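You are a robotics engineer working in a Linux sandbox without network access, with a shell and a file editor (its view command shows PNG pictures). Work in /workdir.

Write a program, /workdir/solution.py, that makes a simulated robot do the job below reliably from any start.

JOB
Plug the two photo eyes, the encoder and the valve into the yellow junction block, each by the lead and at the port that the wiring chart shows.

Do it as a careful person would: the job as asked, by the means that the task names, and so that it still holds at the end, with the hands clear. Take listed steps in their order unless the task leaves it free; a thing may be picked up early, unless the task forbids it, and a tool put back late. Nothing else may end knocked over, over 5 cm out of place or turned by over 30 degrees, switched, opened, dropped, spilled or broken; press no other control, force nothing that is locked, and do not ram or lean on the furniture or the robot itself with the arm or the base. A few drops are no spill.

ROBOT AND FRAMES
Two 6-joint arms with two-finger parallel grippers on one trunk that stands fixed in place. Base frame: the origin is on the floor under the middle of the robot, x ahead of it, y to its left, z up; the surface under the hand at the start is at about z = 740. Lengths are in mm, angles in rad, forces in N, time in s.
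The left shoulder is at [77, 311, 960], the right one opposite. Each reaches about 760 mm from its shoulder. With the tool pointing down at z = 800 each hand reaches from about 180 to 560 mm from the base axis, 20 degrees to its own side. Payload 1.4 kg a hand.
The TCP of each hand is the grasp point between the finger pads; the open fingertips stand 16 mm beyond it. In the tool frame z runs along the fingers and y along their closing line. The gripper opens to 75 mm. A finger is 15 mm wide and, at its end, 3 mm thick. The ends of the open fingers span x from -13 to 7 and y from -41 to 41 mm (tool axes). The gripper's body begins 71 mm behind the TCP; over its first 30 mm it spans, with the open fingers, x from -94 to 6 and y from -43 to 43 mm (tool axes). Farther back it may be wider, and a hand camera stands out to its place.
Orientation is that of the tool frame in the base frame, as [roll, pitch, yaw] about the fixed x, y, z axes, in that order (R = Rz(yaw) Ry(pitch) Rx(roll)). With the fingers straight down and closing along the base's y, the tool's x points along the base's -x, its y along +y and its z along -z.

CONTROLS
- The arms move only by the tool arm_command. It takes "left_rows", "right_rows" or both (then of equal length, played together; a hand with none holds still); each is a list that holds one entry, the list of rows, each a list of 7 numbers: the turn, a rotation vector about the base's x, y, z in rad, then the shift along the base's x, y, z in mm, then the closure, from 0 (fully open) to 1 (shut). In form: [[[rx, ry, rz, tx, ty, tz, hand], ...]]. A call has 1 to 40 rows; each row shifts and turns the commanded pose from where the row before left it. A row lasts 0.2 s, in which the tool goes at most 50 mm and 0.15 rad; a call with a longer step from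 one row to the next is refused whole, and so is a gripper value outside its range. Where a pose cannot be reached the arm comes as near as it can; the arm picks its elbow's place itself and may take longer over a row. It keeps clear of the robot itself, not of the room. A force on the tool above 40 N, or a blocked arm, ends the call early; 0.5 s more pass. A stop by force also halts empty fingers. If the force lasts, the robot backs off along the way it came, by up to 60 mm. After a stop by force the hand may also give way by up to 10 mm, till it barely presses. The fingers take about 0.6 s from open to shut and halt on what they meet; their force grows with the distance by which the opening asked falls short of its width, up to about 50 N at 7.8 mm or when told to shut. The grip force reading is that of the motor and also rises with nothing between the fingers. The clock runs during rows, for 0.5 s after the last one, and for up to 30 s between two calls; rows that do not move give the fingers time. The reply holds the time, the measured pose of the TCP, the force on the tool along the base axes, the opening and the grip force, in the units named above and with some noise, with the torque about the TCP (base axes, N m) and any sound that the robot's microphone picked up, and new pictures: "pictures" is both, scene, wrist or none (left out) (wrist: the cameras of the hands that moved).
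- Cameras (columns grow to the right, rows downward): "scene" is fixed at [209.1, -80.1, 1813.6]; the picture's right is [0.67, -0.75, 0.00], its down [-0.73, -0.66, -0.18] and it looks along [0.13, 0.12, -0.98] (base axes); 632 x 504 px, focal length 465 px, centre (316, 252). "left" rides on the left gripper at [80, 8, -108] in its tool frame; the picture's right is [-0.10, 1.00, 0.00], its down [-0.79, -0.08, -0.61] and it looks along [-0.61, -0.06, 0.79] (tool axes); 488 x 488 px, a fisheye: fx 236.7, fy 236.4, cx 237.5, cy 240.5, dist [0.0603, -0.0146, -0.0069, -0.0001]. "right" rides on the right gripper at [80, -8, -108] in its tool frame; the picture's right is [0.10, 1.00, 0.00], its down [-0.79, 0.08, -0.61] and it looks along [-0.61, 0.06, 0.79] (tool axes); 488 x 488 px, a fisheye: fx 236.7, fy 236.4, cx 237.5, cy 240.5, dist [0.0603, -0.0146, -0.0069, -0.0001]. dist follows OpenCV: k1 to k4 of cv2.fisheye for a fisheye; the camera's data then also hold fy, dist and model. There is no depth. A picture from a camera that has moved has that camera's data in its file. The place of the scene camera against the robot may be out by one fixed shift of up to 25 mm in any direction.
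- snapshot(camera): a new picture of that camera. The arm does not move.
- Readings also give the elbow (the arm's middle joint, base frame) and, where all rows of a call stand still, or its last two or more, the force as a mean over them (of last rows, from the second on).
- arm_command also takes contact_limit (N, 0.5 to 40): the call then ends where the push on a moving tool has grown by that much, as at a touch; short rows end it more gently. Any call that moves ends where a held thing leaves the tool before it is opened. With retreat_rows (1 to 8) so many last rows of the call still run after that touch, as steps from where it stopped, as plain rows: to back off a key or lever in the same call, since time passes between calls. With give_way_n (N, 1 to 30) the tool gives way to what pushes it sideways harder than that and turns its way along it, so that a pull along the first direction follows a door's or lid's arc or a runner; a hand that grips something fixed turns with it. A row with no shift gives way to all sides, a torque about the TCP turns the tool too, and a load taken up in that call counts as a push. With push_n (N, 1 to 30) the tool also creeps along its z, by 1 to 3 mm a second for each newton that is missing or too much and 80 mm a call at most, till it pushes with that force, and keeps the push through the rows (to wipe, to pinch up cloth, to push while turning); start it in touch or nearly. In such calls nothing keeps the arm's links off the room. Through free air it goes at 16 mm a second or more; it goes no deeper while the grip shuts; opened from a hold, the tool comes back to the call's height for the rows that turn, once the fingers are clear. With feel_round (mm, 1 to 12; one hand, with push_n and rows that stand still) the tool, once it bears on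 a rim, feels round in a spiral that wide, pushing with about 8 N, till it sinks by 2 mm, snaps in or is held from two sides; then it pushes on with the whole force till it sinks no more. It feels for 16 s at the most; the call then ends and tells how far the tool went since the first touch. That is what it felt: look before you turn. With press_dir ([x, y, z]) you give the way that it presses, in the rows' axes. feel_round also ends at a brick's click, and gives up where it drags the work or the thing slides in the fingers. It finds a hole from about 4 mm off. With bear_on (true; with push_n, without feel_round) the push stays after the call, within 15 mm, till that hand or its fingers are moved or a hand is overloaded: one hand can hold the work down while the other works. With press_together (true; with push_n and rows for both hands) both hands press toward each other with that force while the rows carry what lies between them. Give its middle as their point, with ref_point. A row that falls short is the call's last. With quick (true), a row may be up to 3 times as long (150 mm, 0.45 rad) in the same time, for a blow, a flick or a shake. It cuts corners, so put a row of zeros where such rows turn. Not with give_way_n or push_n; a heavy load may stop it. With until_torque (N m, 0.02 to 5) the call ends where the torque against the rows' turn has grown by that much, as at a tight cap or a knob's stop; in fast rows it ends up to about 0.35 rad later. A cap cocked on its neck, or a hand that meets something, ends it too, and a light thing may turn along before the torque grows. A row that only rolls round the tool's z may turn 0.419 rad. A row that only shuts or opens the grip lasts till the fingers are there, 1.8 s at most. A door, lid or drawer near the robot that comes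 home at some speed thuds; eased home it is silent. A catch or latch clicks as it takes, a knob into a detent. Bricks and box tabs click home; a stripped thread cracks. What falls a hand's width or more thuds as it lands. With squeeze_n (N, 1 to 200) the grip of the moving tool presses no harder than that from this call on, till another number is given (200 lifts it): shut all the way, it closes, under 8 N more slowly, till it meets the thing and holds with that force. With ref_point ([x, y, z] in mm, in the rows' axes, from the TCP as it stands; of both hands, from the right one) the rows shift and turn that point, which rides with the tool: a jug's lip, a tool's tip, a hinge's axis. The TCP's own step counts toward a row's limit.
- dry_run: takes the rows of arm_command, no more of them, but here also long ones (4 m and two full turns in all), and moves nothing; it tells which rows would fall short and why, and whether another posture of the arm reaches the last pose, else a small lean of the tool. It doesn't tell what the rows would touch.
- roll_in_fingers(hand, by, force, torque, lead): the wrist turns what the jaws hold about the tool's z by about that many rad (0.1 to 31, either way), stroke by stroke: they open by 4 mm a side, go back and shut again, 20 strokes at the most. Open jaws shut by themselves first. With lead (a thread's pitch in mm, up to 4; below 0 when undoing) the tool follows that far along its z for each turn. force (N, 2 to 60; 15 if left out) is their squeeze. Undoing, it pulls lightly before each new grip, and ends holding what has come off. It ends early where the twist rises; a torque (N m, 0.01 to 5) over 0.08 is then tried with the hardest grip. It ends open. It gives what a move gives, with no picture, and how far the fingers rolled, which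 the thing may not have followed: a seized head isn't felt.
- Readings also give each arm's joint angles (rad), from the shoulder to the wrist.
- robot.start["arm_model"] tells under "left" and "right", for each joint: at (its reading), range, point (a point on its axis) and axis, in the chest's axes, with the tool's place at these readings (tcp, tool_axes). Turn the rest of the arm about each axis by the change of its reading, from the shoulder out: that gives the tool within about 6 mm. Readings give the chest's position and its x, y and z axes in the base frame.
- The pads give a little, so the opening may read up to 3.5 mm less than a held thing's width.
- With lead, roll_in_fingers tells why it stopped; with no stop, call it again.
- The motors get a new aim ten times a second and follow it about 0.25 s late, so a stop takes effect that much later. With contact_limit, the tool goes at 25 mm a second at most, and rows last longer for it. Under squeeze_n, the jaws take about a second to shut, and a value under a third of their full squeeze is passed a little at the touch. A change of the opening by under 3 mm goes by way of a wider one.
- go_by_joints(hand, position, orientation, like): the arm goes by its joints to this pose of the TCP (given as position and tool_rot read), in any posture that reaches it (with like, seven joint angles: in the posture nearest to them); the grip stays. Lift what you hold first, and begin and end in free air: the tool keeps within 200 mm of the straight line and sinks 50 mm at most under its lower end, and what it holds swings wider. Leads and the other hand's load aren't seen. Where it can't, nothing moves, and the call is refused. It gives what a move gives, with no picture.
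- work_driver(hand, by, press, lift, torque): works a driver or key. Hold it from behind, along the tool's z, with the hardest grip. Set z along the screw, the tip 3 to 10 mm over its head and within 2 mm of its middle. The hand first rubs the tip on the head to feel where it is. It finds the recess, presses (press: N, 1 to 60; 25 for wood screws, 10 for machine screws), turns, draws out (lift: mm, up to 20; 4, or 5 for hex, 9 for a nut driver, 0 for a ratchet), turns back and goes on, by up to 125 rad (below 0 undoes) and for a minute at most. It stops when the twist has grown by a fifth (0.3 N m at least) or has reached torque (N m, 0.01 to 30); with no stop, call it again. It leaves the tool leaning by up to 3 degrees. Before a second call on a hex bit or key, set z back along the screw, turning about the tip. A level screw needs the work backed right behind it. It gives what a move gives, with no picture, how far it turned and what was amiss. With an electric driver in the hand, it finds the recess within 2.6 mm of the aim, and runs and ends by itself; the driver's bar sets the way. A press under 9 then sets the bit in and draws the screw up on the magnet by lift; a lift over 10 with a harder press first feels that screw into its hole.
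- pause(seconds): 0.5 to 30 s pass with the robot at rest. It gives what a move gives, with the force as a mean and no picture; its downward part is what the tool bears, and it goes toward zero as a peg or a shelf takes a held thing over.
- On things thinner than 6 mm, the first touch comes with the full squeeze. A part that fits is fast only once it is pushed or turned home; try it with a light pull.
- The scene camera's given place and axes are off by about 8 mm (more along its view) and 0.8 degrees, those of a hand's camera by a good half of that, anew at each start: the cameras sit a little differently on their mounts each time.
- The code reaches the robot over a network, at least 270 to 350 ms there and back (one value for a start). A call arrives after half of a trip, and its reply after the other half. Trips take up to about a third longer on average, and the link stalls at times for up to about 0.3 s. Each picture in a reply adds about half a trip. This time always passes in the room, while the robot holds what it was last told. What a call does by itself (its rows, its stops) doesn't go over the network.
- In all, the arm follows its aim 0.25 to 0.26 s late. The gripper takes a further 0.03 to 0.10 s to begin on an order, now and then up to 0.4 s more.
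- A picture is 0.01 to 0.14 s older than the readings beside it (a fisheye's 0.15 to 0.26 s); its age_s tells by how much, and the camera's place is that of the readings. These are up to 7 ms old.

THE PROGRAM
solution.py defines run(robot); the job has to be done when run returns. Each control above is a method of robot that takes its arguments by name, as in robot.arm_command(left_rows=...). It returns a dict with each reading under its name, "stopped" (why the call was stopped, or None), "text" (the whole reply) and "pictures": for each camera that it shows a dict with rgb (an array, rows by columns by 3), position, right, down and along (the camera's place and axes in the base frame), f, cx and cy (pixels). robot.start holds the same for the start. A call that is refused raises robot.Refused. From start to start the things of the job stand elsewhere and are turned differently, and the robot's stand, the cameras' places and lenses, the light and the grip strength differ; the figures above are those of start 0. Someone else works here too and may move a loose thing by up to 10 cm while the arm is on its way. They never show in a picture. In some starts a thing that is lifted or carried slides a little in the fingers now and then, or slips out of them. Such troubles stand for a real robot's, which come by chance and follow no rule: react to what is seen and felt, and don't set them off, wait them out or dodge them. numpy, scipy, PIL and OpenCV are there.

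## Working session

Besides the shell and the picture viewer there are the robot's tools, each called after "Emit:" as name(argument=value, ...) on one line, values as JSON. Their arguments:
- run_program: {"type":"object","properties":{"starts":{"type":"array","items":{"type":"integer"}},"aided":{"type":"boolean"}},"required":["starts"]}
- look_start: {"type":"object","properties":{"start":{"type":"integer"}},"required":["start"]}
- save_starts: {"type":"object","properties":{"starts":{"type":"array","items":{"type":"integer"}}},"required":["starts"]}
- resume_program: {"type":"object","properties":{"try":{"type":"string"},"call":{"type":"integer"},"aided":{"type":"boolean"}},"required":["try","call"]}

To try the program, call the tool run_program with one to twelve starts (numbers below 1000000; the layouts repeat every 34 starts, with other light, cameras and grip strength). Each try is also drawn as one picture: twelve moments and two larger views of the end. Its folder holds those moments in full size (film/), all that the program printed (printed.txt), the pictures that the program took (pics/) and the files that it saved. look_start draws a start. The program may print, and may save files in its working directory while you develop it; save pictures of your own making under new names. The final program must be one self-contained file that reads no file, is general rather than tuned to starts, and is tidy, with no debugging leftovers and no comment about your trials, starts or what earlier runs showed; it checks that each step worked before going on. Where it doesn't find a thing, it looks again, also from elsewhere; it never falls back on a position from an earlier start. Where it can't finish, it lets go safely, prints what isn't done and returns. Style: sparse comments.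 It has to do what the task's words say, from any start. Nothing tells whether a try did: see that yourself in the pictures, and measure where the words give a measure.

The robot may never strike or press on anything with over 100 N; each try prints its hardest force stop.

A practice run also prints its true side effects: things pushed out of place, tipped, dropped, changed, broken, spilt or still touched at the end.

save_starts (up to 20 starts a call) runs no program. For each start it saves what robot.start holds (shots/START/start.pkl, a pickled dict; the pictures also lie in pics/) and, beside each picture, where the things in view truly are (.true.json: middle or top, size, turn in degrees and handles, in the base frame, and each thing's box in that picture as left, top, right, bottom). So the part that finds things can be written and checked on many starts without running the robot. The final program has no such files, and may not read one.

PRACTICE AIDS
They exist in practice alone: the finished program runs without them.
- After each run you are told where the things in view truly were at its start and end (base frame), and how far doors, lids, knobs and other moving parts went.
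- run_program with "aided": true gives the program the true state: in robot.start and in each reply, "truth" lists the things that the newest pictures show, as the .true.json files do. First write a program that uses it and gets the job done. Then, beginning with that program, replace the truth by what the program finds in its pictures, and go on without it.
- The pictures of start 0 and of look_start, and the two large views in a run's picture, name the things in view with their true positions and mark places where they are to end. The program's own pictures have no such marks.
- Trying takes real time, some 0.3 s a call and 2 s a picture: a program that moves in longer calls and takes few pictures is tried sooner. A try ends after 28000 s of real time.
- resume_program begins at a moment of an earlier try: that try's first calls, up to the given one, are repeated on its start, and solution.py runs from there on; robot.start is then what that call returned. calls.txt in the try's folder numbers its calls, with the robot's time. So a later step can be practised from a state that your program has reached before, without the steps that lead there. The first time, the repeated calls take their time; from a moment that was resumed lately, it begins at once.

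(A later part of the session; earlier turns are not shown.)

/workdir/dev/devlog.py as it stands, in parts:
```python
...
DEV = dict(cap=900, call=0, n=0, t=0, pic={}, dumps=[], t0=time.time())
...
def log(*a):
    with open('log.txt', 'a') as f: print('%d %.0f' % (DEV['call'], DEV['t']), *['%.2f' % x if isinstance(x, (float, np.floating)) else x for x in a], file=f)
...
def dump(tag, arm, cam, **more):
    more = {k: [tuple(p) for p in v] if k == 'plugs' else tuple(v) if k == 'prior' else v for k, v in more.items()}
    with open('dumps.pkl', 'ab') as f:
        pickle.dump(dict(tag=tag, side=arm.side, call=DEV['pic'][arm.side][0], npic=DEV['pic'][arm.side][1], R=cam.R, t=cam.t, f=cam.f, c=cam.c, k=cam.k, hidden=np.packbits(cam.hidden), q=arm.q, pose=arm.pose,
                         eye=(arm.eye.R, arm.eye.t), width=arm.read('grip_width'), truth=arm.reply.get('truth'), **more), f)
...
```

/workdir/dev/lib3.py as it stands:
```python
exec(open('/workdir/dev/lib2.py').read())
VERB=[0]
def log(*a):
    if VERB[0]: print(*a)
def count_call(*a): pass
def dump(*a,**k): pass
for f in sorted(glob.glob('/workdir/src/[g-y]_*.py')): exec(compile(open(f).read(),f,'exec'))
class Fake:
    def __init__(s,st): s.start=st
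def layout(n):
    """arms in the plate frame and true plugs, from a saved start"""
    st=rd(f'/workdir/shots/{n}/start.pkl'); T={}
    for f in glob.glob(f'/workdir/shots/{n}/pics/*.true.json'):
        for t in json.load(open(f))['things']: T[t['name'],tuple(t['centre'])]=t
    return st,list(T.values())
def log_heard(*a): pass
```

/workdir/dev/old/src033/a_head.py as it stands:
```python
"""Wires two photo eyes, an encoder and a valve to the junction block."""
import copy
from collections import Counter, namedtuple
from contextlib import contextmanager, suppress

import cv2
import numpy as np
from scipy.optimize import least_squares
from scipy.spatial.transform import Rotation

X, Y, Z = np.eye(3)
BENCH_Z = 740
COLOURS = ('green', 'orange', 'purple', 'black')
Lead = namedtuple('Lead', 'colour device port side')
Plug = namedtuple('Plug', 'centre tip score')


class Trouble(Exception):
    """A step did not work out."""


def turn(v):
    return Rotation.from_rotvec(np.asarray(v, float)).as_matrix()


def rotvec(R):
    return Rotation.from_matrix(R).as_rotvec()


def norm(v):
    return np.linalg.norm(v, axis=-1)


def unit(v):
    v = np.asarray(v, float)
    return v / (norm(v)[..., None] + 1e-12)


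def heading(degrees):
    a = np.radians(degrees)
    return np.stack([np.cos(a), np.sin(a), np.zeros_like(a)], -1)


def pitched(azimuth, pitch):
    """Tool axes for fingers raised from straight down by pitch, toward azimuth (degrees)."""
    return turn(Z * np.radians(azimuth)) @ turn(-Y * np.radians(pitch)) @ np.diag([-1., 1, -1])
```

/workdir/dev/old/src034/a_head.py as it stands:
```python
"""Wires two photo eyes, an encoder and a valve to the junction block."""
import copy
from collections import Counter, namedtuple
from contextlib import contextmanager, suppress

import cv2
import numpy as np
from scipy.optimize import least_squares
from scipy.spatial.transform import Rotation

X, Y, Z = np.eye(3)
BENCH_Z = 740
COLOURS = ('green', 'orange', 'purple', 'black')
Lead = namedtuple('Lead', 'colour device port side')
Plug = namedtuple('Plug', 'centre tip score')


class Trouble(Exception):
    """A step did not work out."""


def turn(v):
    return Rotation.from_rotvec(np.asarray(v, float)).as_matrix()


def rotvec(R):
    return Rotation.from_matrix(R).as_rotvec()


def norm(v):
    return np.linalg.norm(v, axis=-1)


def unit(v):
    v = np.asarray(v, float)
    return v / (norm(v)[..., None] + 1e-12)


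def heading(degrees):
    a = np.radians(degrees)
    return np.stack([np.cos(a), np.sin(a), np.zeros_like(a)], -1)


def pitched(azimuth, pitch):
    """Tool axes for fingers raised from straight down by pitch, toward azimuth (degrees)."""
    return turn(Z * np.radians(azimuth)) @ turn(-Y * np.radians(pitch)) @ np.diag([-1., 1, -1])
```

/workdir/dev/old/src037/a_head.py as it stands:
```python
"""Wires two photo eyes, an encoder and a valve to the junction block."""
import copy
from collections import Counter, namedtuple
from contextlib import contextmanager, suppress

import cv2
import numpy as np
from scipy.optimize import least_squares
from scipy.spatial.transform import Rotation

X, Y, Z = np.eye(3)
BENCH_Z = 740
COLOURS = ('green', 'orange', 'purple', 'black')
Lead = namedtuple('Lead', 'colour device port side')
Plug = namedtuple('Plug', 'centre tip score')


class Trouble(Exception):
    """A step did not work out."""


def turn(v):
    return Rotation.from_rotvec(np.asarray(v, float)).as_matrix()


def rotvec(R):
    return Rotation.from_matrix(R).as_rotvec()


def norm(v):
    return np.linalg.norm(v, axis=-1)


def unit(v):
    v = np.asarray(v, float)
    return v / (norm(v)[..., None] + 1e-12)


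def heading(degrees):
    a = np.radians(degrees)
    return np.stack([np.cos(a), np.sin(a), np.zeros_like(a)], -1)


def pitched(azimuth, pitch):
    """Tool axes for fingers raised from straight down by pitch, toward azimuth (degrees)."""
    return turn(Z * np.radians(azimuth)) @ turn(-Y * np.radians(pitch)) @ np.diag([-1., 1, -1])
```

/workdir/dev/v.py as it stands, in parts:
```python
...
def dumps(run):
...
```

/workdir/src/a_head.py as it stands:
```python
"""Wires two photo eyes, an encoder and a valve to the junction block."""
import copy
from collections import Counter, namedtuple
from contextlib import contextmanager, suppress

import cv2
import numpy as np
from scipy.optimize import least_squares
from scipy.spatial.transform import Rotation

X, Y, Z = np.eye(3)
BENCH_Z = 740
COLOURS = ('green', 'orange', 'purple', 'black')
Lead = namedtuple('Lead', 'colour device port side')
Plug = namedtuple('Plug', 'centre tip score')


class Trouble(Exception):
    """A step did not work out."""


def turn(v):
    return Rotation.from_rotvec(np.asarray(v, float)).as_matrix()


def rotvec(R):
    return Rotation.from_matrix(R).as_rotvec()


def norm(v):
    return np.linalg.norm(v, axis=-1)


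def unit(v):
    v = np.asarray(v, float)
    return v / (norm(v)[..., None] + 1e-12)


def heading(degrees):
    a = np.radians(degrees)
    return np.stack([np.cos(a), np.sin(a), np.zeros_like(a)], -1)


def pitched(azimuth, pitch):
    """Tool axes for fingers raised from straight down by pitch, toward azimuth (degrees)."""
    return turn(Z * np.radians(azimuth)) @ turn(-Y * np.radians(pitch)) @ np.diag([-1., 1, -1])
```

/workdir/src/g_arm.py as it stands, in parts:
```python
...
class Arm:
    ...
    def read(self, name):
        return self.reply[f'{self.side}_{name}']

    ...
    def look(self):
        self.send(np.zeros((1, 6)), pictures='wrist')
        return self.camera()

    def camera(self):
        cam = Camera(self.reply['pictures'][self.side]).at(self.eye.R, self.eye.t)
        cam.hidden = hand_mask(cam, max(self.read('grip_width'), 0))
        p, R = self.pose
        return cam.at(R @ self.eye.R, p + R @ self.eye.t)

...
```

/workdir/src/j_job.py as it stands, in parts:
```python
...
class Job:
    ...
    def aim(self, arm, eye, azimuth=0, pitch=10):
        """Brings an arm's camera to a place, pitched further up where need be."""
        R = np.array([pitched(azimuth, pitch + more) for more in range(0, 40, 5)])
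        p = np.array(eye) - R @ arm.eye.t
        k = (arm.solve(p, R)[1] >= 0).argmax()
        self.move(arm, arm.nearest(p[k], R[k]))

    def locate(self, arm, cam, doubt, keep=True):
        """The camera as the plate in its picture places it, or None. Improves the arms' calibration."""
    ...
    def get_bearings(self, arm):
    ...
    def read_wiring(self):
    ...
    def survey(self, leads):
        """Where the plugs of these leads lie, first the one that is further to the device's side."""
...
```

```bash
cd /workdir && ls runs/037_start16 | head -30; ls runs/037_start16 | wc -l; cat src/c_model.py | sed -n 1,223p; cat src/d_plate.py
```

```text
calls.txt
dumps.pkl
film
film.png
log.txt
pics
printed.txt
solution.py
8
# colour of each material: log brightness, log blue/red, log green/magenta
LOOKS = dict(unknown=(0, 0, 0), table=(-.1, .42, .03), steel=(0, .03, 0), yellow=(0, -1.3, .5), navy=(-.95, .4, 0),
             black=(-1.1, 0, 0), red=(-.5, -1, -.55), blue=(-.2, 1.1, -.1), label=(.25, 0, 0), brass=(-.2, -.7, .15),
             hole=(-.8, 0, 0), green=(-.3, .35, .6), orange=(-.05, -1.2, -.1), purple=(-.5, .5, -.6))
MATS = list(LOOKS)
LOOK = np.array([LOOKS[m] for m in MATS], float)
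SPREAD = np.array([.35, .12, .08])


def features(rgb):
    l = np.log(rgb.astype(np.float32) + 15)
    r, g, b = l[..., 0], l[..., 1], l[..., 2]
    return np.stack([np.log(rgb.astype(np.float32).mean(-1) + 15), b - r, g - (r + b) / 2], -1)


def sample(img, uv):
    shape = uv.shape[:-1]
    uv = uv.reshape(-1, 2).astype(np.float32)
    n = len(uv)
    uv = np.concatenate([uv, np.zeros((512 - n % 512, 2), np.float32)]).reshape(-1, 512, 2)
    out = cv2.remap(img, uv[..., 0], uv[..., 1], cv2.INTER_LINEAR, borderMode=cv2.BORDER_REPLICATE)
    return out.reshape(-1, *img.shape[2:])[:n].reshape(*shape, *img.shape[2:])


class Box:
    def __init__(self, mat, x, y, z):
        self.mat, self.lo, self.hi = MATS.index(mat), np.array([x[0], y[0], z[0]], float), np.array([x[1], y[1], z[1]], float)

    def hit(self, o, d):
        a, b = (self.lo - o) / d, (self.hi - o) / d
        near = np.minimum(a, b)
        t = near.max(1)
        return np.where((t < np.maximum(a, b).min(1)) & (t > 0), t, np.inf), near.argmax(1)

    def edges(self, eye, counts):
        P, T = [], []
        for k in range(3):
            n = counts[k]
            i, j = (k + 1) % 3, (k + 2) % 3
            for a in (self.lo, self.hi) if n else ():
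                for b in (self.lo, self.hi):
                    p = np.empty((n, 3))
                    p[:, k] = np.linspace(self.lo[k] + 1.5, self.hi[k] - 1.5, n + 2)[1:-1]
                    p[:, i], p[:, j] = a[i], b[j]
                    P.append(p)
                    T.append(np.tile(np.eye(3)[k], (n, 1)))
        return np.vstack(P), np.vstack(T)

    def counts(self):
        return [0 if s < 5 else int(min(s / 2.5, 14 + s / 6)) for s in self.hi - self.lo]


class Cyl:
    def __init__(self, mat, axis, centre, r, span, r_end=None):
        self.mat, self.k, self.r, self.span = MATS.index(mat), axis, r, span
        self.ij = [i for i in range(3) if i != axis]
        self.c = np.array(centre, float)
        self.taper = 0 if r_end is None else (r_end - r) / (span[1] - span[0])
        self.lo, self.hi = np.insert(self.c - r, axis, span[0]), np.insert(self.c + r, axis, span[1])

    def radius(self, along):
        return self.r + self.taper * (along - self.span[0])

    def hit(self, o, d):
        q, e, r, s = o[self.ij] - self.c, d[:, self.ij], self.radius(o[self.k]), self.taper * d[:, self.k]
        a, b = (e * e).sum(1) - s * s, e @ q - s * r
        disc = b * b - a * (q @ q - r * r)
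        root = np.sqrt(np.maximum(disc, 0))
        ends = (np.array(self.span)[:, None] - o[self.k]) / d[:, self.k]
        side, cap = (-b - root) / a, ends.min(0)
        t = np.maximum(side, cap)
        ok = (disc > 0) & (t < np.minimum((root - b) / a, ends.max(0))) & (t > 0)
        return np.where(ok, t, np.inf), (cap > side).astype(int)

    def edges(self, eye, counts):
        n, m = counts
        q = eye[self.ij] - self.c
        graze = np.arctan2(q[1], q[0]) + np.array([-1, 1]) * np.arccos(np.clip(self.radius(eye[self.k]) / (np.hypot(*q) + 1e-9), -1, 1))
        ring = (np.arange(n) + .5) * 2 * np.pi / n + graze[0]
        ang = np.r_[ring, ring, np.repeat(graze, m)]
        out = np.c_[np.cos(ang), np.sin(ang)]
        P, T = np.zeros((2, len(ang), 3))
        P[:, self.k] = np.r_[np.repeat(self.span, n), np.tile(np.linspace(*self.span, m + 2)[1:-1], 2)]
        P[:, self.ij] = self.c + self.radius(P[:, self.k, None]) * out
        T[:2 * n, self.ij] = out[:2 * n, ::-1] * [-1, 1]
        T[2 * n:, self.ij] = self.taper * out[2 * n:]
        T[2 * n:, self.k] = 1
        return P, T

    def counts(self):
        h = self.span[1] - self.span[0]
        return int(self.density * (6 + 2 * self.r)), 0 if h < 3 else int(self.density * h / 1.5)

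    density = 1


def corners(lo, hi):
    return np.stack(np.meshgrid(*np.c_[lo, hi]), -1).reshape(-1, 3)


def cast(solids, o, d):
    d = np.where(np.abs(d) < 1e-9, 1e-9, d)
    t, mat, face = np.full(len(d), np.inf), np.zeros(len(d), int), np.full(len(d), -1)
    for i, s in enumerate(solids):
        ts, f = s.hit(o, d)
        m = ts < t
        t[m], mat[m], face[m] = ts[m], s.mat, 3 * i + f[m]
    return t, mat, face


class Outline:
    """The edges of a model that a camera sees, with the change of colour across each."""

    def __init__(self, cam, solids, plain=(), hidden=None, counts=None):
        counts = counts or [s.counts() for s in solids]
        P, T = map(np.vstack, zip(*[s.edges(cam.t, c) for s, c in zip(solids, counts)]))
        uv = cam.project(P)
        tang = cam.project(P + .5 * T) - uv
        size = norm(tang)
        n = np.c_[tang[:, 1], -tang[:, 0]] / (size[:, None] + 1e-9)
        idx = np.flatnonzero(cam.shows(uv) & (size > .08))
        if hidden is not None:
            idx = idx[sample(hidden, uv[idx]) == 0]
        P, uv, n, size = P[idx], uv[idx], n[idx], size[idx]
        everything = list(solids) + list(plain)
        dist = norm(P - cam.t)
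        seen = cast(everything, cam.t, (P - cam.t) / dist[:, None])[0] > dist - .3
        (_, m0, f0), (_, m1, f1), (_, m2, f2), (_, m3, f3) = (cast(everything, cam.t, cam.ray(uv + k * n)) for k in (-1.6, -.15, .15, 1.6))
        diff = (LOOK[m3] - LOOK[m0]) / SPREAD
        strength = norm(diff)
        signed = strength > np.where((m0 > 0) & (m3 > 0), 1, 2.5)
        ok = seen & (f1 != f2) & (f0 != f3) & (m0 == m1) & (m2 == m3)
        self.weight = (np.where(signed, np.minimum(strength / 3, 1), np.where(m0 == m3, .2, .5)) * np.minimum(size * 3, 1))[ok]
        self.axis = (diff / (strength[:, None] + 1e-9) / SPREAD * signed[:, None])[ok]
        self.expect = np.where(signed, np.clip(strength, 1.5, 5), 1.5)[ok]
        self.idx, self.P, self.n, self.signed = idx[ok], P[ok], n[ok], signed[ok]

    def response(self, step):
        """How well colour steps (points, ..., 3) match the expected ones, from 0 to 1."""
        shape = (-1,) + (1,) * (step.ndim - 2)
        along = np.maximum((step * self.axis.reshape(*shape, 3)).sum(-1), 0)
        s = np.where(self.signed.reshape(shape), along, norm(step / SPREAD))
        return np.tanh(s / (.6 * self.expect.reshape(shape)))

    def match(self, cam, reach):
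        """Pixel positions of the picture's edges next to the model's, and how sure each is."""
        uv = cam.project(self.P)
        s = np.arange(-reach - 2.5, reach + 2.51, .5)
        at = uv[:, None] + s[:, None] * self.n[:, None]
        side = self.n[:, None, ::-1] * [.7, -.7]
        rgb = sum(sample(cam.image, at + k * side) for k in (-1, 0, 1)) / 3
        f = features(rgb)
        rows = np.arange(len(uv))
        grad = norm(rgb[:, 6:-4] - rgb[:, 4:-6])
        resp = self.response(f[:, 8:-2] - f[:, 2:-8])
        s = s[5:-5]
        peak = np.zeros(grad.shape, bool)
        peak[:, 1:-1] = (grad[:, 1:-1] >= grad[:, :-2]) & (grad[:, 1:-1] > grad[:, 2:])
        score = peak * resp * np.exp(-.5 * (s / reach) ** 2) * (grad / (grad.max(1, keepdims=True) + 1e-6)) ** .3
        k = np.clip(score.argmax(1), 1, len(s) - 2)
        a, b, c = grad[rows, k - 1], grad[rows, k], grad[rows, k + 1]
        shift = s[k] + .25 * np.clip((a - c) / np.minimum(a - 2 * b + c, -1e-6), -1, 1)
        return uv + shift[:, None] * self.n, resp[rows, k] * peak[rows, k]


def jacobian(cam, P, pivot):
    uv = cam.project(P)
    moves = [np.broadcast_to(e, P.shape) for e in np.eye(3)] + [np.cross(e, P - pivot) for e in np.eye(3)]
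    return uv, np.stack([(cam.project(P + m * h) - uv) / h for m, h in zip(moves, [.1] * 3 + [1e-3] * 3)], -1)


def climb(score, spread, tries):
    """The values within the spread that score best, by cross-entropy search."""
    rng = np.random.default_rng(0)
    mean, cov = np.zeros(len(spread)), np.diag(spread ** 2)
    for _ in range(7):
        guesses = mean + rng.standard_normal((tries, len(spread))) @ np.linalg.cholesky(cov).T
        best = guesses[np.argsort(-score(guesses, cov))[:tries // 40]]
        mean, cov = best.mean(0), np.cov(best.T) * 1.3 + np.diag(spread ** 2) * 1e-4
    return mean


def search(cam, outline, pivot, spread):
    """The camera that lays the outline best on the picture, within the given spread."""
    pick = np.random.default_rng(0).choice(len(outline.P), min(350, len(outline.P)), False, outline.weight / outline.weight.sum())
    part = copy.copy(outline)
    for name in ('P', 'n', 'axis', 'expect', 'signed', 'weight'):
        setattr(part, name, getattr(outline, name)[pick])
    uv, J = jacobian(cam, part.P, pivot)
    f = features(cam.rgb)

    def score(x, cov):
        blur = float(np.clip(np.median(np.sqrt(np.einsum('nik,kl,nil->n', J, cov, J))) / 4, 1, 5))
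        smooth = cv2.GaussianBlur(f, (0, 0), blur)
        at, off = uv[:, None] + (J @ x.T).transpose(0, 2, 1), part.n[:, None] * blur
        step = sample(smooth, at + off) - sample(smooth, at - off)
        return part.weight @ part.response(step * .8) / part.weight.sum() - .003 * ((x / spread) ** 2).sum(1)

    return cam.moved(climb(score, spread, 1500), pivot)


def refine(cam, make_outline, pivot, spread, reaches=(5, 3, 2, 1.5)):
    """Fits the camera to the picture's edges. Returns it, the share of edges found and its covariance."""
    total = np.zeros(6)
    for reach in reaches:
        outline = make_outline(cam)
        if len(outline.P) < 30:
            return cam, 0., np.diag(spread ** 2)
        found, sure = outline.match(cam, reach)
        uv, J = jacobian(cam, outline.P, pivot)
        A, b = np.einsum('ni,nik->nk', outline.n, J), ((found - uv) * outline.n).sum(1)
        x = np.zeros(6)
        for scale in np.geomspace(reach * .6, max(.45, reach * .15), 6):
            r = b - A @ x
            w = outline.weight * sure / (1 + (r / scale) ** 2) ** 2
            H = (A.T * w) @ A + np.diag(1 / spread ** 2)
            x = np.linalg.solve(H, (A.T * w) @ b - total / spread ** 2)
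        total += x
        cam = cam.moved(x, pivot)
    share = outline.weight @ (sure * (np.abs(b - A @ x) < .9)) / outline.weight.sum()
    return cam, share, np.linalg.inv(H)


# Plate frame: x across the plate (away from the robot), y along it, z up from the bench; mm.
SOCKETS = {name: np.array(p) for name, p in {
    **{port: (10.6, 95 - 38 * k, 41.2) for k, port in enumerate('ABCDEF')},
    'near eye': (10.5, 295, 53.6), 'far eye': (10.5, 200, 53.6),
    'encoder': (20.6, -200, 71.5), 'valve': (26.4, -295, 53.6)}.items()}


def plate_model():
    parts = [Box('steel', (-64.1, 64.1), (-358.9, 358.9), (9.9, 10)), Box('yellow', (-27, 27.5), (-124.2, 124.2), (10, 33.2))]
    for x, y, z in SOCKETS.values():
        parts += [Cyl('steel', 2, (x, y), 9.3, (z - 8.5, z - 6)), Cyl('steel', 2, (x, y), 7.7, (z - 6, z)),
                  Cyl('hole', 2, (x, y), 2.9, (z - .1, z + .05))]
    for y in (295, 200, -200, -295):
        parts.append(Box('label', (-59.6, -41.6), (y - 37, y + 37), (10, 10.1)))
    for y in (295, 200):
        parts += [Box('navy', (-24, 24.8), (y - 11.5, y + 11.5), (10.4, 45)), Cyl('green', 2, (-15.6, y), 1.8, (45, 45.5))]
        parts += [Cyl('red', 0, (y, z), 4.8, (-24.8, -24)) for z in (19.4, 33.5)]
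    parts += [Box('steel', (-1.4, 4.4), (-225.7, -174.3), (10, 61.3)), Box('steel', (-27.5, -1.4), (-225.7, -174.3), (10, 11.9)),
              Cyl('black', 0, (-200, 34.5), 24.6, (4.4, 33.8)), Box('black', (4.4, 32.1), (-210.4, -189.6), (34.5, 63.1)),
              Box('steel', (-33.6, 10.8), (-306.8, -283.2), (12, 37.7)), Box('black', (10.8, 40.7), (-307.5, -282.5), (11, 45))]
    for x in (-23.4, -5.4):
        parts += [Cyl('brass', 2, (x, -295), 5.5, (37.7, 44.8)), Cyl('blue', 2, (x, -295), 4.7, (44.8, 47.8))]
    return parts


def plug_model(colour, centre=(0, 0, 0)):
    """A plug standing on its pin."""
    at, z = centre[:2], centre[2]
    parts = [Cyl('steel', 2, at, 1.3, (z - 23.8, z - 22.3), 2.4), Cyl('steel', 2, at, 2.4, (z - 22.3, z - 15)),
             Cyl('steel', 2, at, 6.8, (z - 15, z - 7)), Cyl(colour, 2, at, 6.3, (z - 7, z + 14.3)), Cyl(colour, 2, at, 4, (z + 14.3, z + 25), 2.4)]
    for part in parts:
        part.density = 2
    return parts


PLATE = plate_model()
BENCH = [Box('table', (-100, 300), (-480, 480), (-20, 0))]
FITTINGS = [corners(part.lo - 1, part.hi + 1) for part in PLATE[1:]]
```

```bash
cd /workdir && OMP_NUM_THREADS=1 python dev/v.py 037_start16 2 1.5 727:- 729:- 731:- 733:- && echo ok
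```

```text
ok
```

View /workdir/view/a.png

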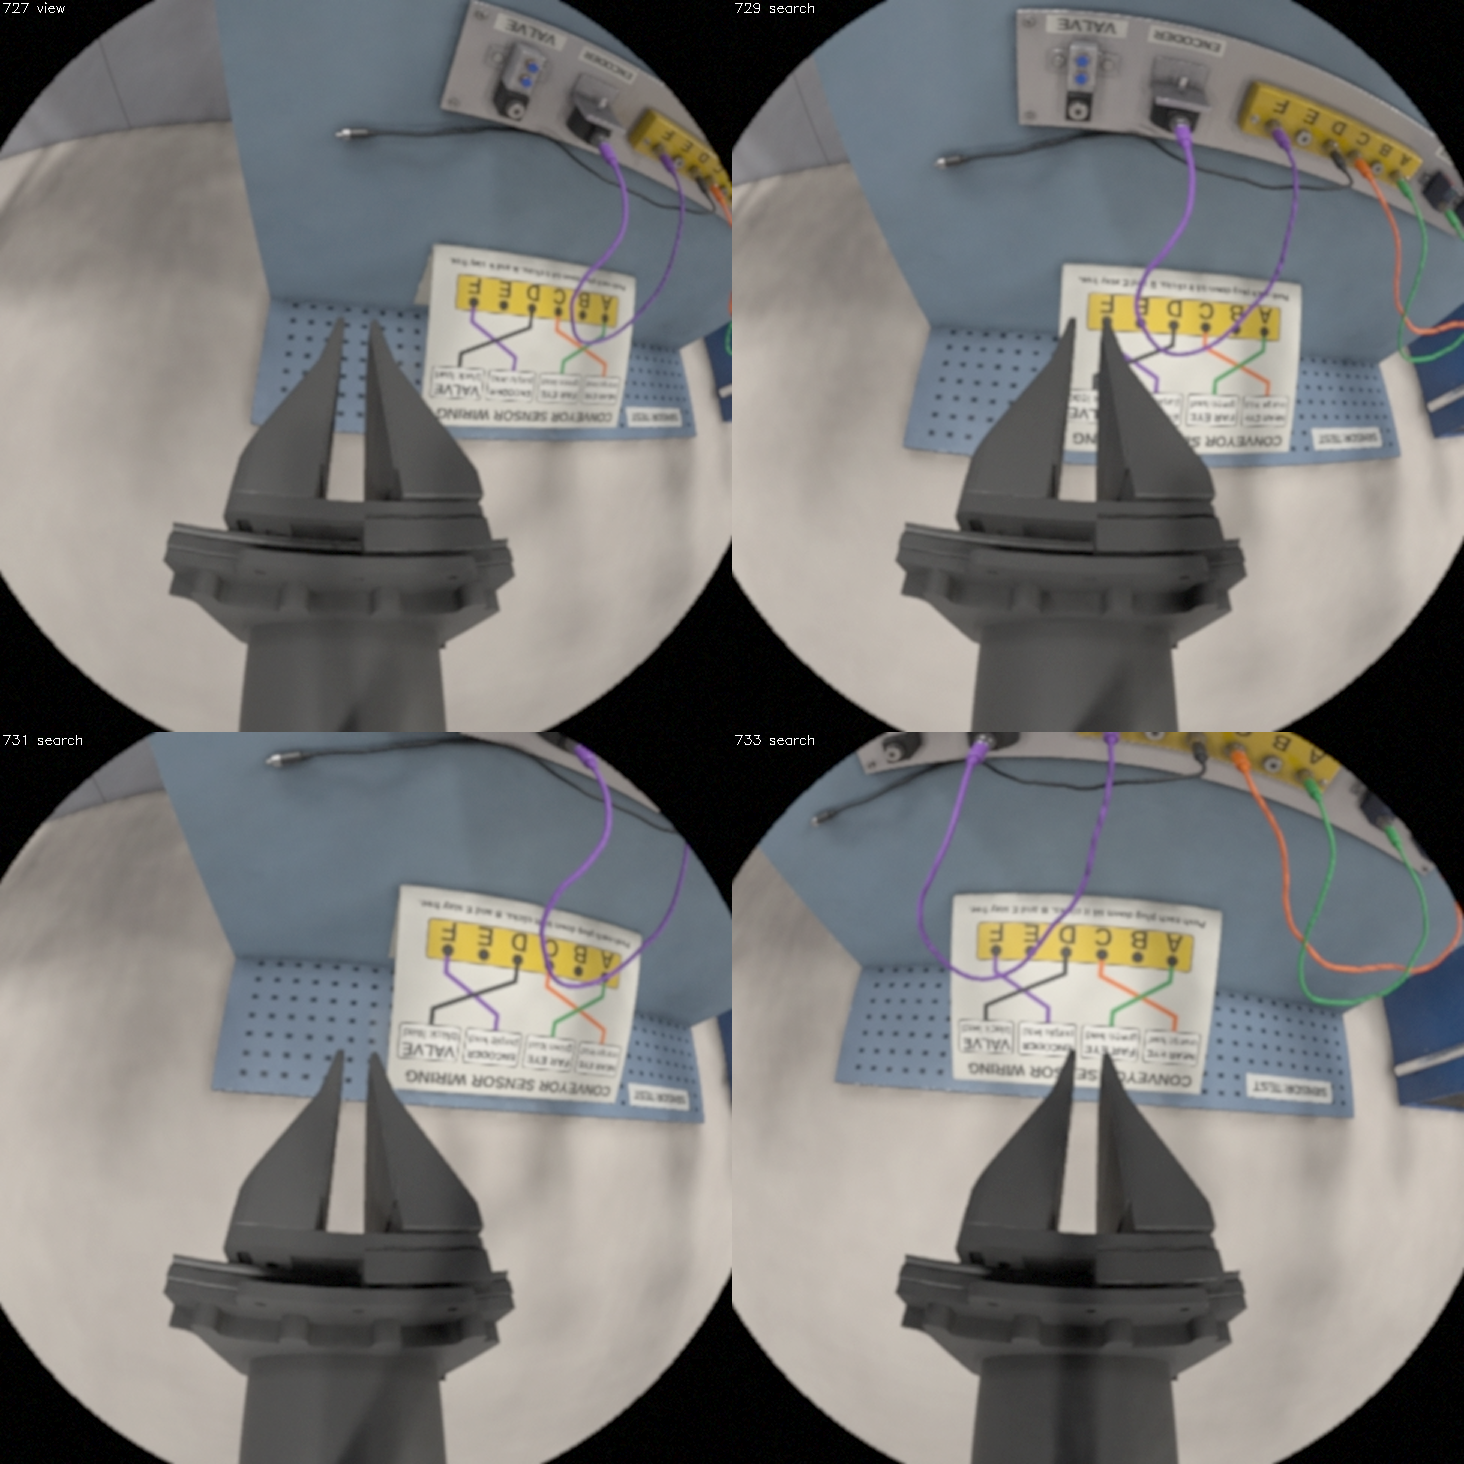

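```bash
cd /workdir && cat dev/devlog.py; cat dev/lib3.py; cat dev/t77.py; cat src/b_cam.py; ls runs | tail -50 | tr '\n' ' '; df -h /workdir | tail -1
```

```text
import pickle, time
np.set_printoptions(precision=2, suppress=True, linewidth=250, legacy='1.25')
DEV = dict(cap=900, call=0, n=0, t=0, pic={}, dumps=[], t0=time.time())
def count_call(arm):
    DEV['call'] += 1; DEV['t'] = arm.reply['time_s']
    if DEV['call'] == DEV['cap'] and 'job' in DEV: DEV['job'].setbacks.update(DEV['job'].room.leads * 99); say('CAP')
    first = arm.reply['text'].split('\n')[0]
    if not first.startswith('time_s'): log('  text:', arm.reply['text'].split('time_s')[0][:300].replace('\n', ' | '))
    extra = [l for l in arm.reply['text'].split('chest axes')[-1].split('\n')[1:] if l and not l.startswith(('truth', 'picture', 'stops so far'))]
    if extra: log('  tail:', ' | '.join(extra)[:300])
    if arm.reply.get('pictures'): DEV['pic'][arm.side] = DEV['call'], DEV['n']; DEV['n'] += 1
def log_heard(arm):
    for l in arm.reply['text'].splitlines():
        if l.startswith('heard') or 'out of reach' in l: log('  !!', l[:160])
def log(*a):
    with open('log.txt', 'a') as f: print('%d %.0f' % (DEV['call'], DEV['t']), *['%.2f' % x if isinstance(x, (float, np.floating)) else x for x in a], file=f)
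def say(*a):
    log('###', *a); print(DEV['call'], *a)
def dump(tag, arm, cam, **more):
    more = {k: [tuple(p) for p in v] if k == 'plugs' else tuple(v) if k == 'prior' else v for k, v in more.items()}
    with open('dumps.pkl', 'ab') as f:
        pickle.dump(dict(tag=tag, side=arm.side, call=DEV['pic'][arm.side][0], npic=DEV['pic'][arm.side][1], R=cam.R, t=cam.t, f=cam.f, c=cam.c, k=cam.k, hidden=np.packbits(cam.hidden), q=arm.q, pose=arm.pose,
                         eye=(arm.eye.R, arm.eye.t), width=arm.read('grip_width'), truth=arm.reply.get('truth'), **more), f)
def truths(job, arm, colour, near=None):
    T = [(np.array(t['centre']), t['tilt']) for t in arm.reply.get('truth') or [] if t['name'] == colour + ' plug']
    T = [((c - job.fit[:3]) @ turn(Z * job.fit[3]), c, tilt) for c, tilt in T]
    if near is not None: return 'T ' + ' '.join('%s %d' % (c, tilt) for p, c, tilt in T if norm(p - near) < 90)
    return 'T ' + ' '.join('%s %d' % (p.round(), tilt) for p, c, tilt in T)


def chart_truth(job, arm):
    return [(np.round((np.array(t['centre']) - job.fit[:3]) @ turn(Z * job.fit[3]))[:2], t['yaw'], t['tilt']) for t in arm.reply.get('truth') or [] if 'chart' in t['name']]


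exec(open('/workdir/dev/lib2.py').read())
VERB=[0]
def log(*a):
    if VERB[0]: print(*a)
def count_call(*a): pass
def dump(*a,**k): pass
for f in sorted(glob.glob('/workdir/src/[g-y]_*.py')): exec(compile(open(f).read(),f,'exec'))
class Fake:
    def __init__(s,st): s.start=st
def layout(n):
    """arms in the plate frame and true plugs, from a saved start"""
    st=rd(f'/workdir/shots/{n}/start.pkl'); T={}
    for f in glob.glob(f'/workdir/shots/{n}/pics/*.true.json'):
        for t in json.load(open(f))['things']: T[t['name'],tuple(t['centre'])]=t
    return st,list(T.values())
def log_heard(*a): pass
import glob,re,sys
for f in sorted(glob.glob('runs/02[7]_*/log.txt')+glob.glob('runs/03[0-9]*/log.txt')):
    L=[l for l in open(f).read().split('\n') if ' search ' in l]
    if not L: continue
    c=L[0].split()[0]; out=[]
    for l in L:
        if l.split()[0]!=c: break
        P=[([float(x) for x in m.group(1).split(',')],float(m.group(2))) for m in re.finditer(r'\(array\(\[([^\]]*)\]\), array\([^)]*\), ([\d.]+)\)',l)]
        out.append(l.split()[3][:3]+' '+' '.join('%.2f(%d)'%(s,p[0]) for p,s in P[:3]))
    print(f.split('/')[1],' | '.join(out))
class Camera:
    def __init__(self, picture):
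        self.rgb = picture['rgb']
        self.image = self.rgb.astype(np.float32)
        self.t = np.array(picture['position'], float)
        self.R = Rotation.from_matrix(np.c_[picture['right'], picture['down'], picture['along']]).as_matrix()
        self.f = np.array([picture['f'], picture.get('fy', picture['f'])])
        self.c = np.array([picture['cx'], picture['cy']], float)
        self.k = np.array(picture['dist'], float)
        self.hidden, self.tones = np.zeros(self.rgb.shape[:2], np.uint8), {}

    def at(self, R, t):
        cam = copy.copy(self)
        cam.R, cam.t = R, np.array(t, float)
        return cam

    def within(self, R, t):
        """This camera in the frame that has axes R and origin t."""
        return self.at(R.T @ self.R, (self.t - t) @ R)

    def moved(self, x, pivot):
        """This camera after the world has shifted by x[:3] and turned by x[3:] about pivot."""
        Q = turn(x[3:])
        return self.within(Q, pivot + x[:3] - Q @ pivot)

    def without(self, shapes):
        """This camera with the convex shapes (lists of corners) hidden too."""
        cam = copy.copy(self)
        cam.hidden, cam.tones = self.hidden.copy(), {}
        for corners in shapes:
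            if ((corners - self.t) @ self.R[:, 2] > 0).all():
                cv2.fillConvexPoly(cam.hidden, cv2.convexHull(self.project(corners).round().astype(np.int32)), 1)
        return cam

    def stretch(self, angle):
        a, k = angle * angle, self.k
        return 1 + a * (k[0] + a * (k[1] + a * (k[2] + a * k[3])))

    def project(self, P):
        v = (np.asarray(P, float) - self.t) @ self.R
        r = np.hypot(v[..., 0], v[..., 1]) + 1e-12
        angle = np.minimum(np.arctan2(r, v[..., 2]), 1.5)
        return v[..., :2] * (angle * self.stretch(angle) / r)[..., None] * self.f + self.c

    def shows(self, uv, margin=5):
        inside = (uv > margin).all(-1) & (uv < np.array(self.rgb.shape[1::-1]) - margin).all(-1)
        return inside & (norm(uv - self.c) < 265 - margin)

    def ray(self, uv):
        m = (np.asarray(uv, float) - self.c) / self.f
        r = norm(m) + 1e-12
        angle = r
        for _ in range(6):
            angle = r / self.stretch(angle)
        return np.concatenate([m * (np.sin(angle) / r)[..., None], np.cos(angle)[..., None]], -1) @ self.R.T

    def at_height(self, uv, z):
        v = self.ray(uv)
        return self.t + v * ((z - self.t[2]) / v[..., 2])[..., None]


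029_start23 029_start26 030_start1 030_start10 030_start11 030_start13 030_start15 030_start16 030_start18 030_start19 030_start22 030_start5 030_start6 030_start8 031_start16 032_start16 033_start14 033_start17 033_start20 033_start24 033_start27 033_start29 033_start3 033_start30 033_start31 033_start33 033_start4 033_start5 034_start12 035_start12 035_start23 035_start26 036_start12 036_start23 036_start26 036_start46 036_start57 036_start60 037_start0 037_start12 037_start16 037_start23 037_start26 037_start36 037_start41 037_start43 037_start59 037_start80 037_start91 037_start94 /dev/vda        252G  8.4G   73G  11% /
```

```bash
cd /workdir && cat > dev/t90.py <<'EOF'
"""collects the black searches of stored runs -> dev/black.pkl"""
import re,sys
sys.argv=['x']
exec(open('/workdir/dev/v.py').read())
out=[]
for run in sorted(glob.glob('/workdir/runs/03[037]_*')):
    D=dumps(run); files=sorted([f for f in glob.glob(run+'/pics/*.png') if '/000_' not in f],key=lambda f:int(f.split('/')[-1].split('_')[0]))
    L=[l for l in open(run+'/log.txt') if ' search ' in l]
    views=[];pending=[];k=0
    for d in D:
        if d['tag']=='view':
            d['file']=files[d['npic']]; d.pop('truth'); pending.append(d)
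        if d['tag']=='search':
            if len(pending)>1: views=[]
            views=views+pending; pending=[]
            l=L[k];k+=1
            T=[(np.array([float(x) for x in m.group(1).split()]),int(m.group(2))) for m in re.finditer(r'\[([^\]]*)\] (\d+)',l.split(' T ')[-1])]
            out.append(dict(run=run.split('/')[-1],call=d['call'],colour=d['colour'],views=views,plugs=d['plugs'],seated=d['seated'],T=T))
pickle.dump(out,open('/workdir/dev/black.pkl','wb'))
for colour in COLOURS:
    S=[s for s in out if s['colour']==colour]; true=[];false=[]
    for s in S:
        loose=[c for c,t in s['T'] if t>40]
        tr=[max([p[2] for p in s['plugs'] if norm(p[0]-c)<20],default=0) for c in loose]
        fa=[p for p in s['plugs'] if all(norm(p[0]-c)>20 for c in loose)]
        true.append(max(tr,default=np.nan)); false.append(max([p[2] for p in fa],default=0))
    true=np.array(true);false=np.array(false)
    print(colour,len(S),'best true',np.nanpercentile(true,[1,5,10,25,50]).round(2),'false',np.percentile(false,[50,75,90,95,99]).round(2),'false>true',(false>true).sum())
for s in out:
    if s['colour']=='black':
        loose=[c for c,t in s['T'] if t>40]
        fa=[p for p in s['plugs'] if all(norm(p[0]-c)>20 for c in loose) and p[2]>.46]
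        if fa: print(s['run'],s['call'],len(s['views']),[round(max([p[2] for p in s['plugs'] if norm(p[0]-c)<20],default=0),2) for c in loose],*[(p[0].round(),round(p[2],2)) for p in fa[:3]])
EOF
OMP_NUM_THREADS=1 python dev/t90.py | sed 's/array//g; s/np.float64//g; s/  */ /g' | cut -c1-170 | awk 'NR<=4 || NR%2==0' | head -90
```

```text
green 202 best true [0.58 0.61 0.62 0.64 0.67] false [0. 0. 0.38 0.44 0.57] false>true 0
orange 347 best true [0. 0. 0. 0.6 0.65] false [0. 0. 0. 0.39 0.48] false>true 0
purple 371 best true [0.56 0.59 0.61 0.65 0.7 ] false [0. 0. 0.41 0.54 0.62] false>true 1
black 457 best true [0. 0.52 0.66 0.75 0.8 ] false [0.45 0.48 0.51 0.52 0.57] false>true 20
030_start1 62 4 [(0.78), (0.83)] (([ -6., 129., 58.]), (0.46))
030_start10 62 4 [(0.75), (0.86)] (([ -8., 121., 65.]), (0.5))
030_start10 190 4 [(0.82), (0.8)] (([-15., 123., 62.]), (0.47))
030_start10 335 2 [(0.86)] (([ 127., -556., 7.]), (0.75)) (([ 3., 267., 17.]), (0.47))
030_start11 64 4 [(0.75), (0.88)] (([ -7., 126., 60.]), (0.48)) (([ -3., -176., 71.]), (0.46))
030_start13 64 4 [(0.75), (0.81)] (([ -5., 129., 57.]), (0.5))
030_start13 150 4 [(0.81), (0.65)] (([ 13., -125., 7.]), (0.5)) (([ -5., 207., 60.]), (0.47)) (([-16., 117., 70.]), (0.47))
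030_start13 239 4 [(0.83), (0.68)] (([ 17., -121., 2.]), (0.49)) (([-14., 128., 57.]), (0.48))
030_start13 329 4 [(0.81), (0.61)] (([ -2., -175., 71.]), (0.5)) (([-16., 120., 65.]), (0.47))
030_start18 64 4 [(0.64), (0.68)] (([ -2., 131., 51.]), (0.52))
030_start18 244 4 [(0.66), (0.7)] (([-17., 114., 68.]), (0.49))
030_start19 63 4 [(0.7), (0.68)] (([-15., 128., 57.]), (0.5))
030_start19 154 4 [(0.53), (0.67)] (([-16., 125., 61.]), (0.49))
030_start19 243 4 [(0.79), (0.8)] (([-14., 129., 57.]), (0.5))
030_start19 333 4 [(0.8), (0.77)] (([-14., 129., 58.]), (0.49))
030_start22 64 4 [(0.72), (0.77)] (([-13., 128., 56.]), (0.5))
030_start22 152 4 [(0.78), (0.88)] (([-11., 131., 53.]), (0.47))
030_start5 141 4 [(0.82), (0.6)] (([-13., 128., 57.]), (0.47))
030_start5 298 4 [(0.81), (0.63)] (([-10., 131., 51.]), (0.5))
030_start6 64 4 [(0.72), (0.78)] (([-11., 130., 55.]), (0.5))
030_start6 330 4 [(0.51), (0.81)] (([-10., 132., 51.]), (0.47))
030_start6 594 2 [(0.55)] (([ 46., -304., 17.]), (0.55))
030_start8 24 4 [(0.79), (0.84)] (([-18., 109., 72.]), (0.48))
030_start8 111 4 [(0.81), (0.83)] (([ -5., 217., 17.]), (0.49))
030_start8 240 4 [(0.82), (0.74)] (([ 3., 216., 17.]), (0.5))
033_start14 332 4 [(0.8), (0.76)] (([ -1., 211., 5.]), (0.46))
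033_start17 188 4 [(0.71), (0.75)] (([ 4., 216., 16.]), (0.48))
033_start20 63 4 [(0.75), (0.8)] (([ -7., 124., 64.]), (0.5)) (([ -8., -121., 3.]), (0.48)) (([ -8., 276., 17.]), (0.46))
033_start20 193 4 [(0.76), (0.82)] (([-18., 115., 76.]), (0.48)) (([ -7., -120., 1.]), (0.47))
033_start20 336 4 [(0.75), (0.83)] (([ -11., -119., 2.]), (0.49)) (([ 0., -176., 71.]), (0.48))
033_start24 25 4 [(0.66), (0.74)] (([ -3., 130., 53.]), (0.52))
033_start24 151 4 [(0.74), (0.6)] (([-16., 256., 71.]), (0.51))
033_start27 62 4 [(0.67), (0.82)] (([ -0., -177., 77.]), (0.51)) (([-10., 120., 67.]), (0.46))
033_start27 139 4 [(0.8), (0.85)] (([ -2., -181., 82.]), (0.5)) (([ -12., -124., 8.]), (0.46))
033_start27 238 4 [(0.68), (0.85)] (([ -10., -123., 5.]), (0.46))
033_start27 332 4 [(0.67), (0.84)] (([ -10., -122., 3.]), (0.47))
033_start29 24 4 [(0.7), (0.74)] (([ -9., 132., 50.]), (0.53))
033_start29 192 4 [(0.78), (0.84)] (([ -9., 132., 50.]), (0.49))
033_start29 284 4 [(0.74), (0.81)] (([-12., 129., 54.]), (0.52))
033_start3 63 4 [(0.83), 0] (([ -4., 131., 51.]), (0.51))
033_start3 130 4 [(0.84), (0.45)] (([ -6., 124., 58.]), (0.53))
033_start30 25 4 [(0.79), (0.72)] (([ -7., 126., 61.]), (0.46))
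033_start31 24 4 [(0.65), (0.78)] (([-13., 129., 58.]), (0.46))
033_start31 194 4 [(0.81), (0.73)] (([-20., 114., 73.]), (0.47))
033_start33 24 4 [(0.7), (0.78)] (([-10., 133., 51.]), (0.47))
033_start33 283 4 [(0.81), (0.81)] (([-10., 133., 51.]), (0.47))
033_start4 63 4 [(0.63), (0.56)] (([-10., 131., 52.]), (0.49))
033_start4 290 4 [(0.8), (0.75)] (([-11., 131., 52.]), (0.49))
033_start5 25 4 [(0.54), (0.75)] (([-10., 130., 52.]), (0.48))
033_start5 103 4 [(0.82), (0.65)] (([-12., 129., 57.]), (0.47))
033_start5 195 4 [(0.83), (0.67)] (([-10., 132., 51.]), (0.49))
033_start5 287 4 [(0.79), (0.71)] (([-15., 128., 59.]), (0.46))
037_start0 34 4 [(0.66), (0.77)] (([ -7., 127., 60.]), (0.46))
037_start12 103 4 [(0.8), (0.88)] (([ -7., 127., 61.]), (0.46))
037_start12 268 4 [(0.86), (0.86)] (([ -1., -176., 73.]), (0.47))
037_start16 34 4 [(0.64), (0.38)] (([-14., 124., 58.]), (0.57))
037_start16 46 2 [(0.79), (0.41)] (([-29., 210., 95.]), (0.56))
037_start16 128 4 [(0.53), (0.66)] (([-21., 204., 53.]), (0.57)) (([-13., 125., 57.]), (0.56))
037_start16 187 2 [(0.77), (0.36)] (([-15., 109., 69.]), (0.55))
037_start16 231 2 [(0.81), 0] (([-36., 209., 92.]), (0.52))
037_start16 291 4 [(0.71), (0.42)] (([-11., 131., 50.]), (0.5))
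037_start16 380 4 [(0.67), (0.42)] (([-11., 131., 51.]), (0.57))
037_start16 548 4 [(0.66), (0.57)] (([ 92., -511., 29.]), (0.58)) (([-22., 203., 54.]), (0.56))
037_start16 729 2 [(0.39)] (([ 62., -281., 17.]), (0.47))
037_start16 763 2 [(0.37)] (([ 63., -272., 17.]), (0.49))
037_start16 785 2 [(0.39)] (([ 63., -282., 17.]), (0.49))
037_start23 24 4 [(0.67), (0.83)] (([ -2., 132., 51.]), (0.46))
037_start23 187 4 [(0.66), (0.84)] (([ -3., 215., 12.]), (0.46))
037_start23 265 4 [(0.81), (0.75)] (([ -5., 217., 17.]), (0.48))
037_start26 24 4 [(0.76), (0.83)] (([ -7., 118., 64.]), (0.49))
037_start26 187 4 [(0.82), (0.84)] (([ -6., 127., 60.]), (0.49))
037_start26 286 4 [(0.76), (0.84)] (([-16., 124., 62.]), (0.46))
037_start36 34 4 [(0.81), (0.85)] (([ -8., 123., 65.]), (0.5))
037_start41 34 4 [(0.75), (0.59)] (([ -3., 131., 52.]), (0.48))
037_start43 35 4 [(0.73), (0.7)] (([-10., 130., 53.]), (0.49))
037_start59 34 4 [(0.73), (0.78)] (([ -7., 128., 58.]), (0.47))
037_start59 136 4 [(0.71), (0.78)] (([-20., 112., 69.]), (0.46))
037_start80 102 4 [(0.8), (0.82)] (([ -3., 130., 55.]), (0.49)) (([ 17., -121., 1.]), (0.47))
037_start80 189 4 [(0.8), (0.85)] (([ -13., -123., 6.]), (0.47)) (([ 17., -120., 1.]), (0.47))
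037_start80 316 4 [(0.81), (0.8)] (([ 13., -124., 5.]), (0.49))
037_start80 419 4 [(0.81), (0.76)] (([-28., 235., 108.]), (0.55)) (([ -3., -182., 82.]), (0.51))
037_start91 106 4 [(0.66), (0.75)] (([ -8., 121., 65.]), (0.49))
037_start91 184 4 [(0.75), (0.63)] (([ -2., 131., 51.]), (0.51))
037_start94 105 4 [(0.76), (0.86)] (([ -6., 127., 60.]), (0.52)) (([ 4., 217., 13.]), (0.46))
037_start94 183 4 [(0.61), (0.83)] (([ -3., 132., 51.]), (0.53))
037_start94 410 4 [(0.82), (0.77)] (([ 44., -276., 17.]), (0.51))
```

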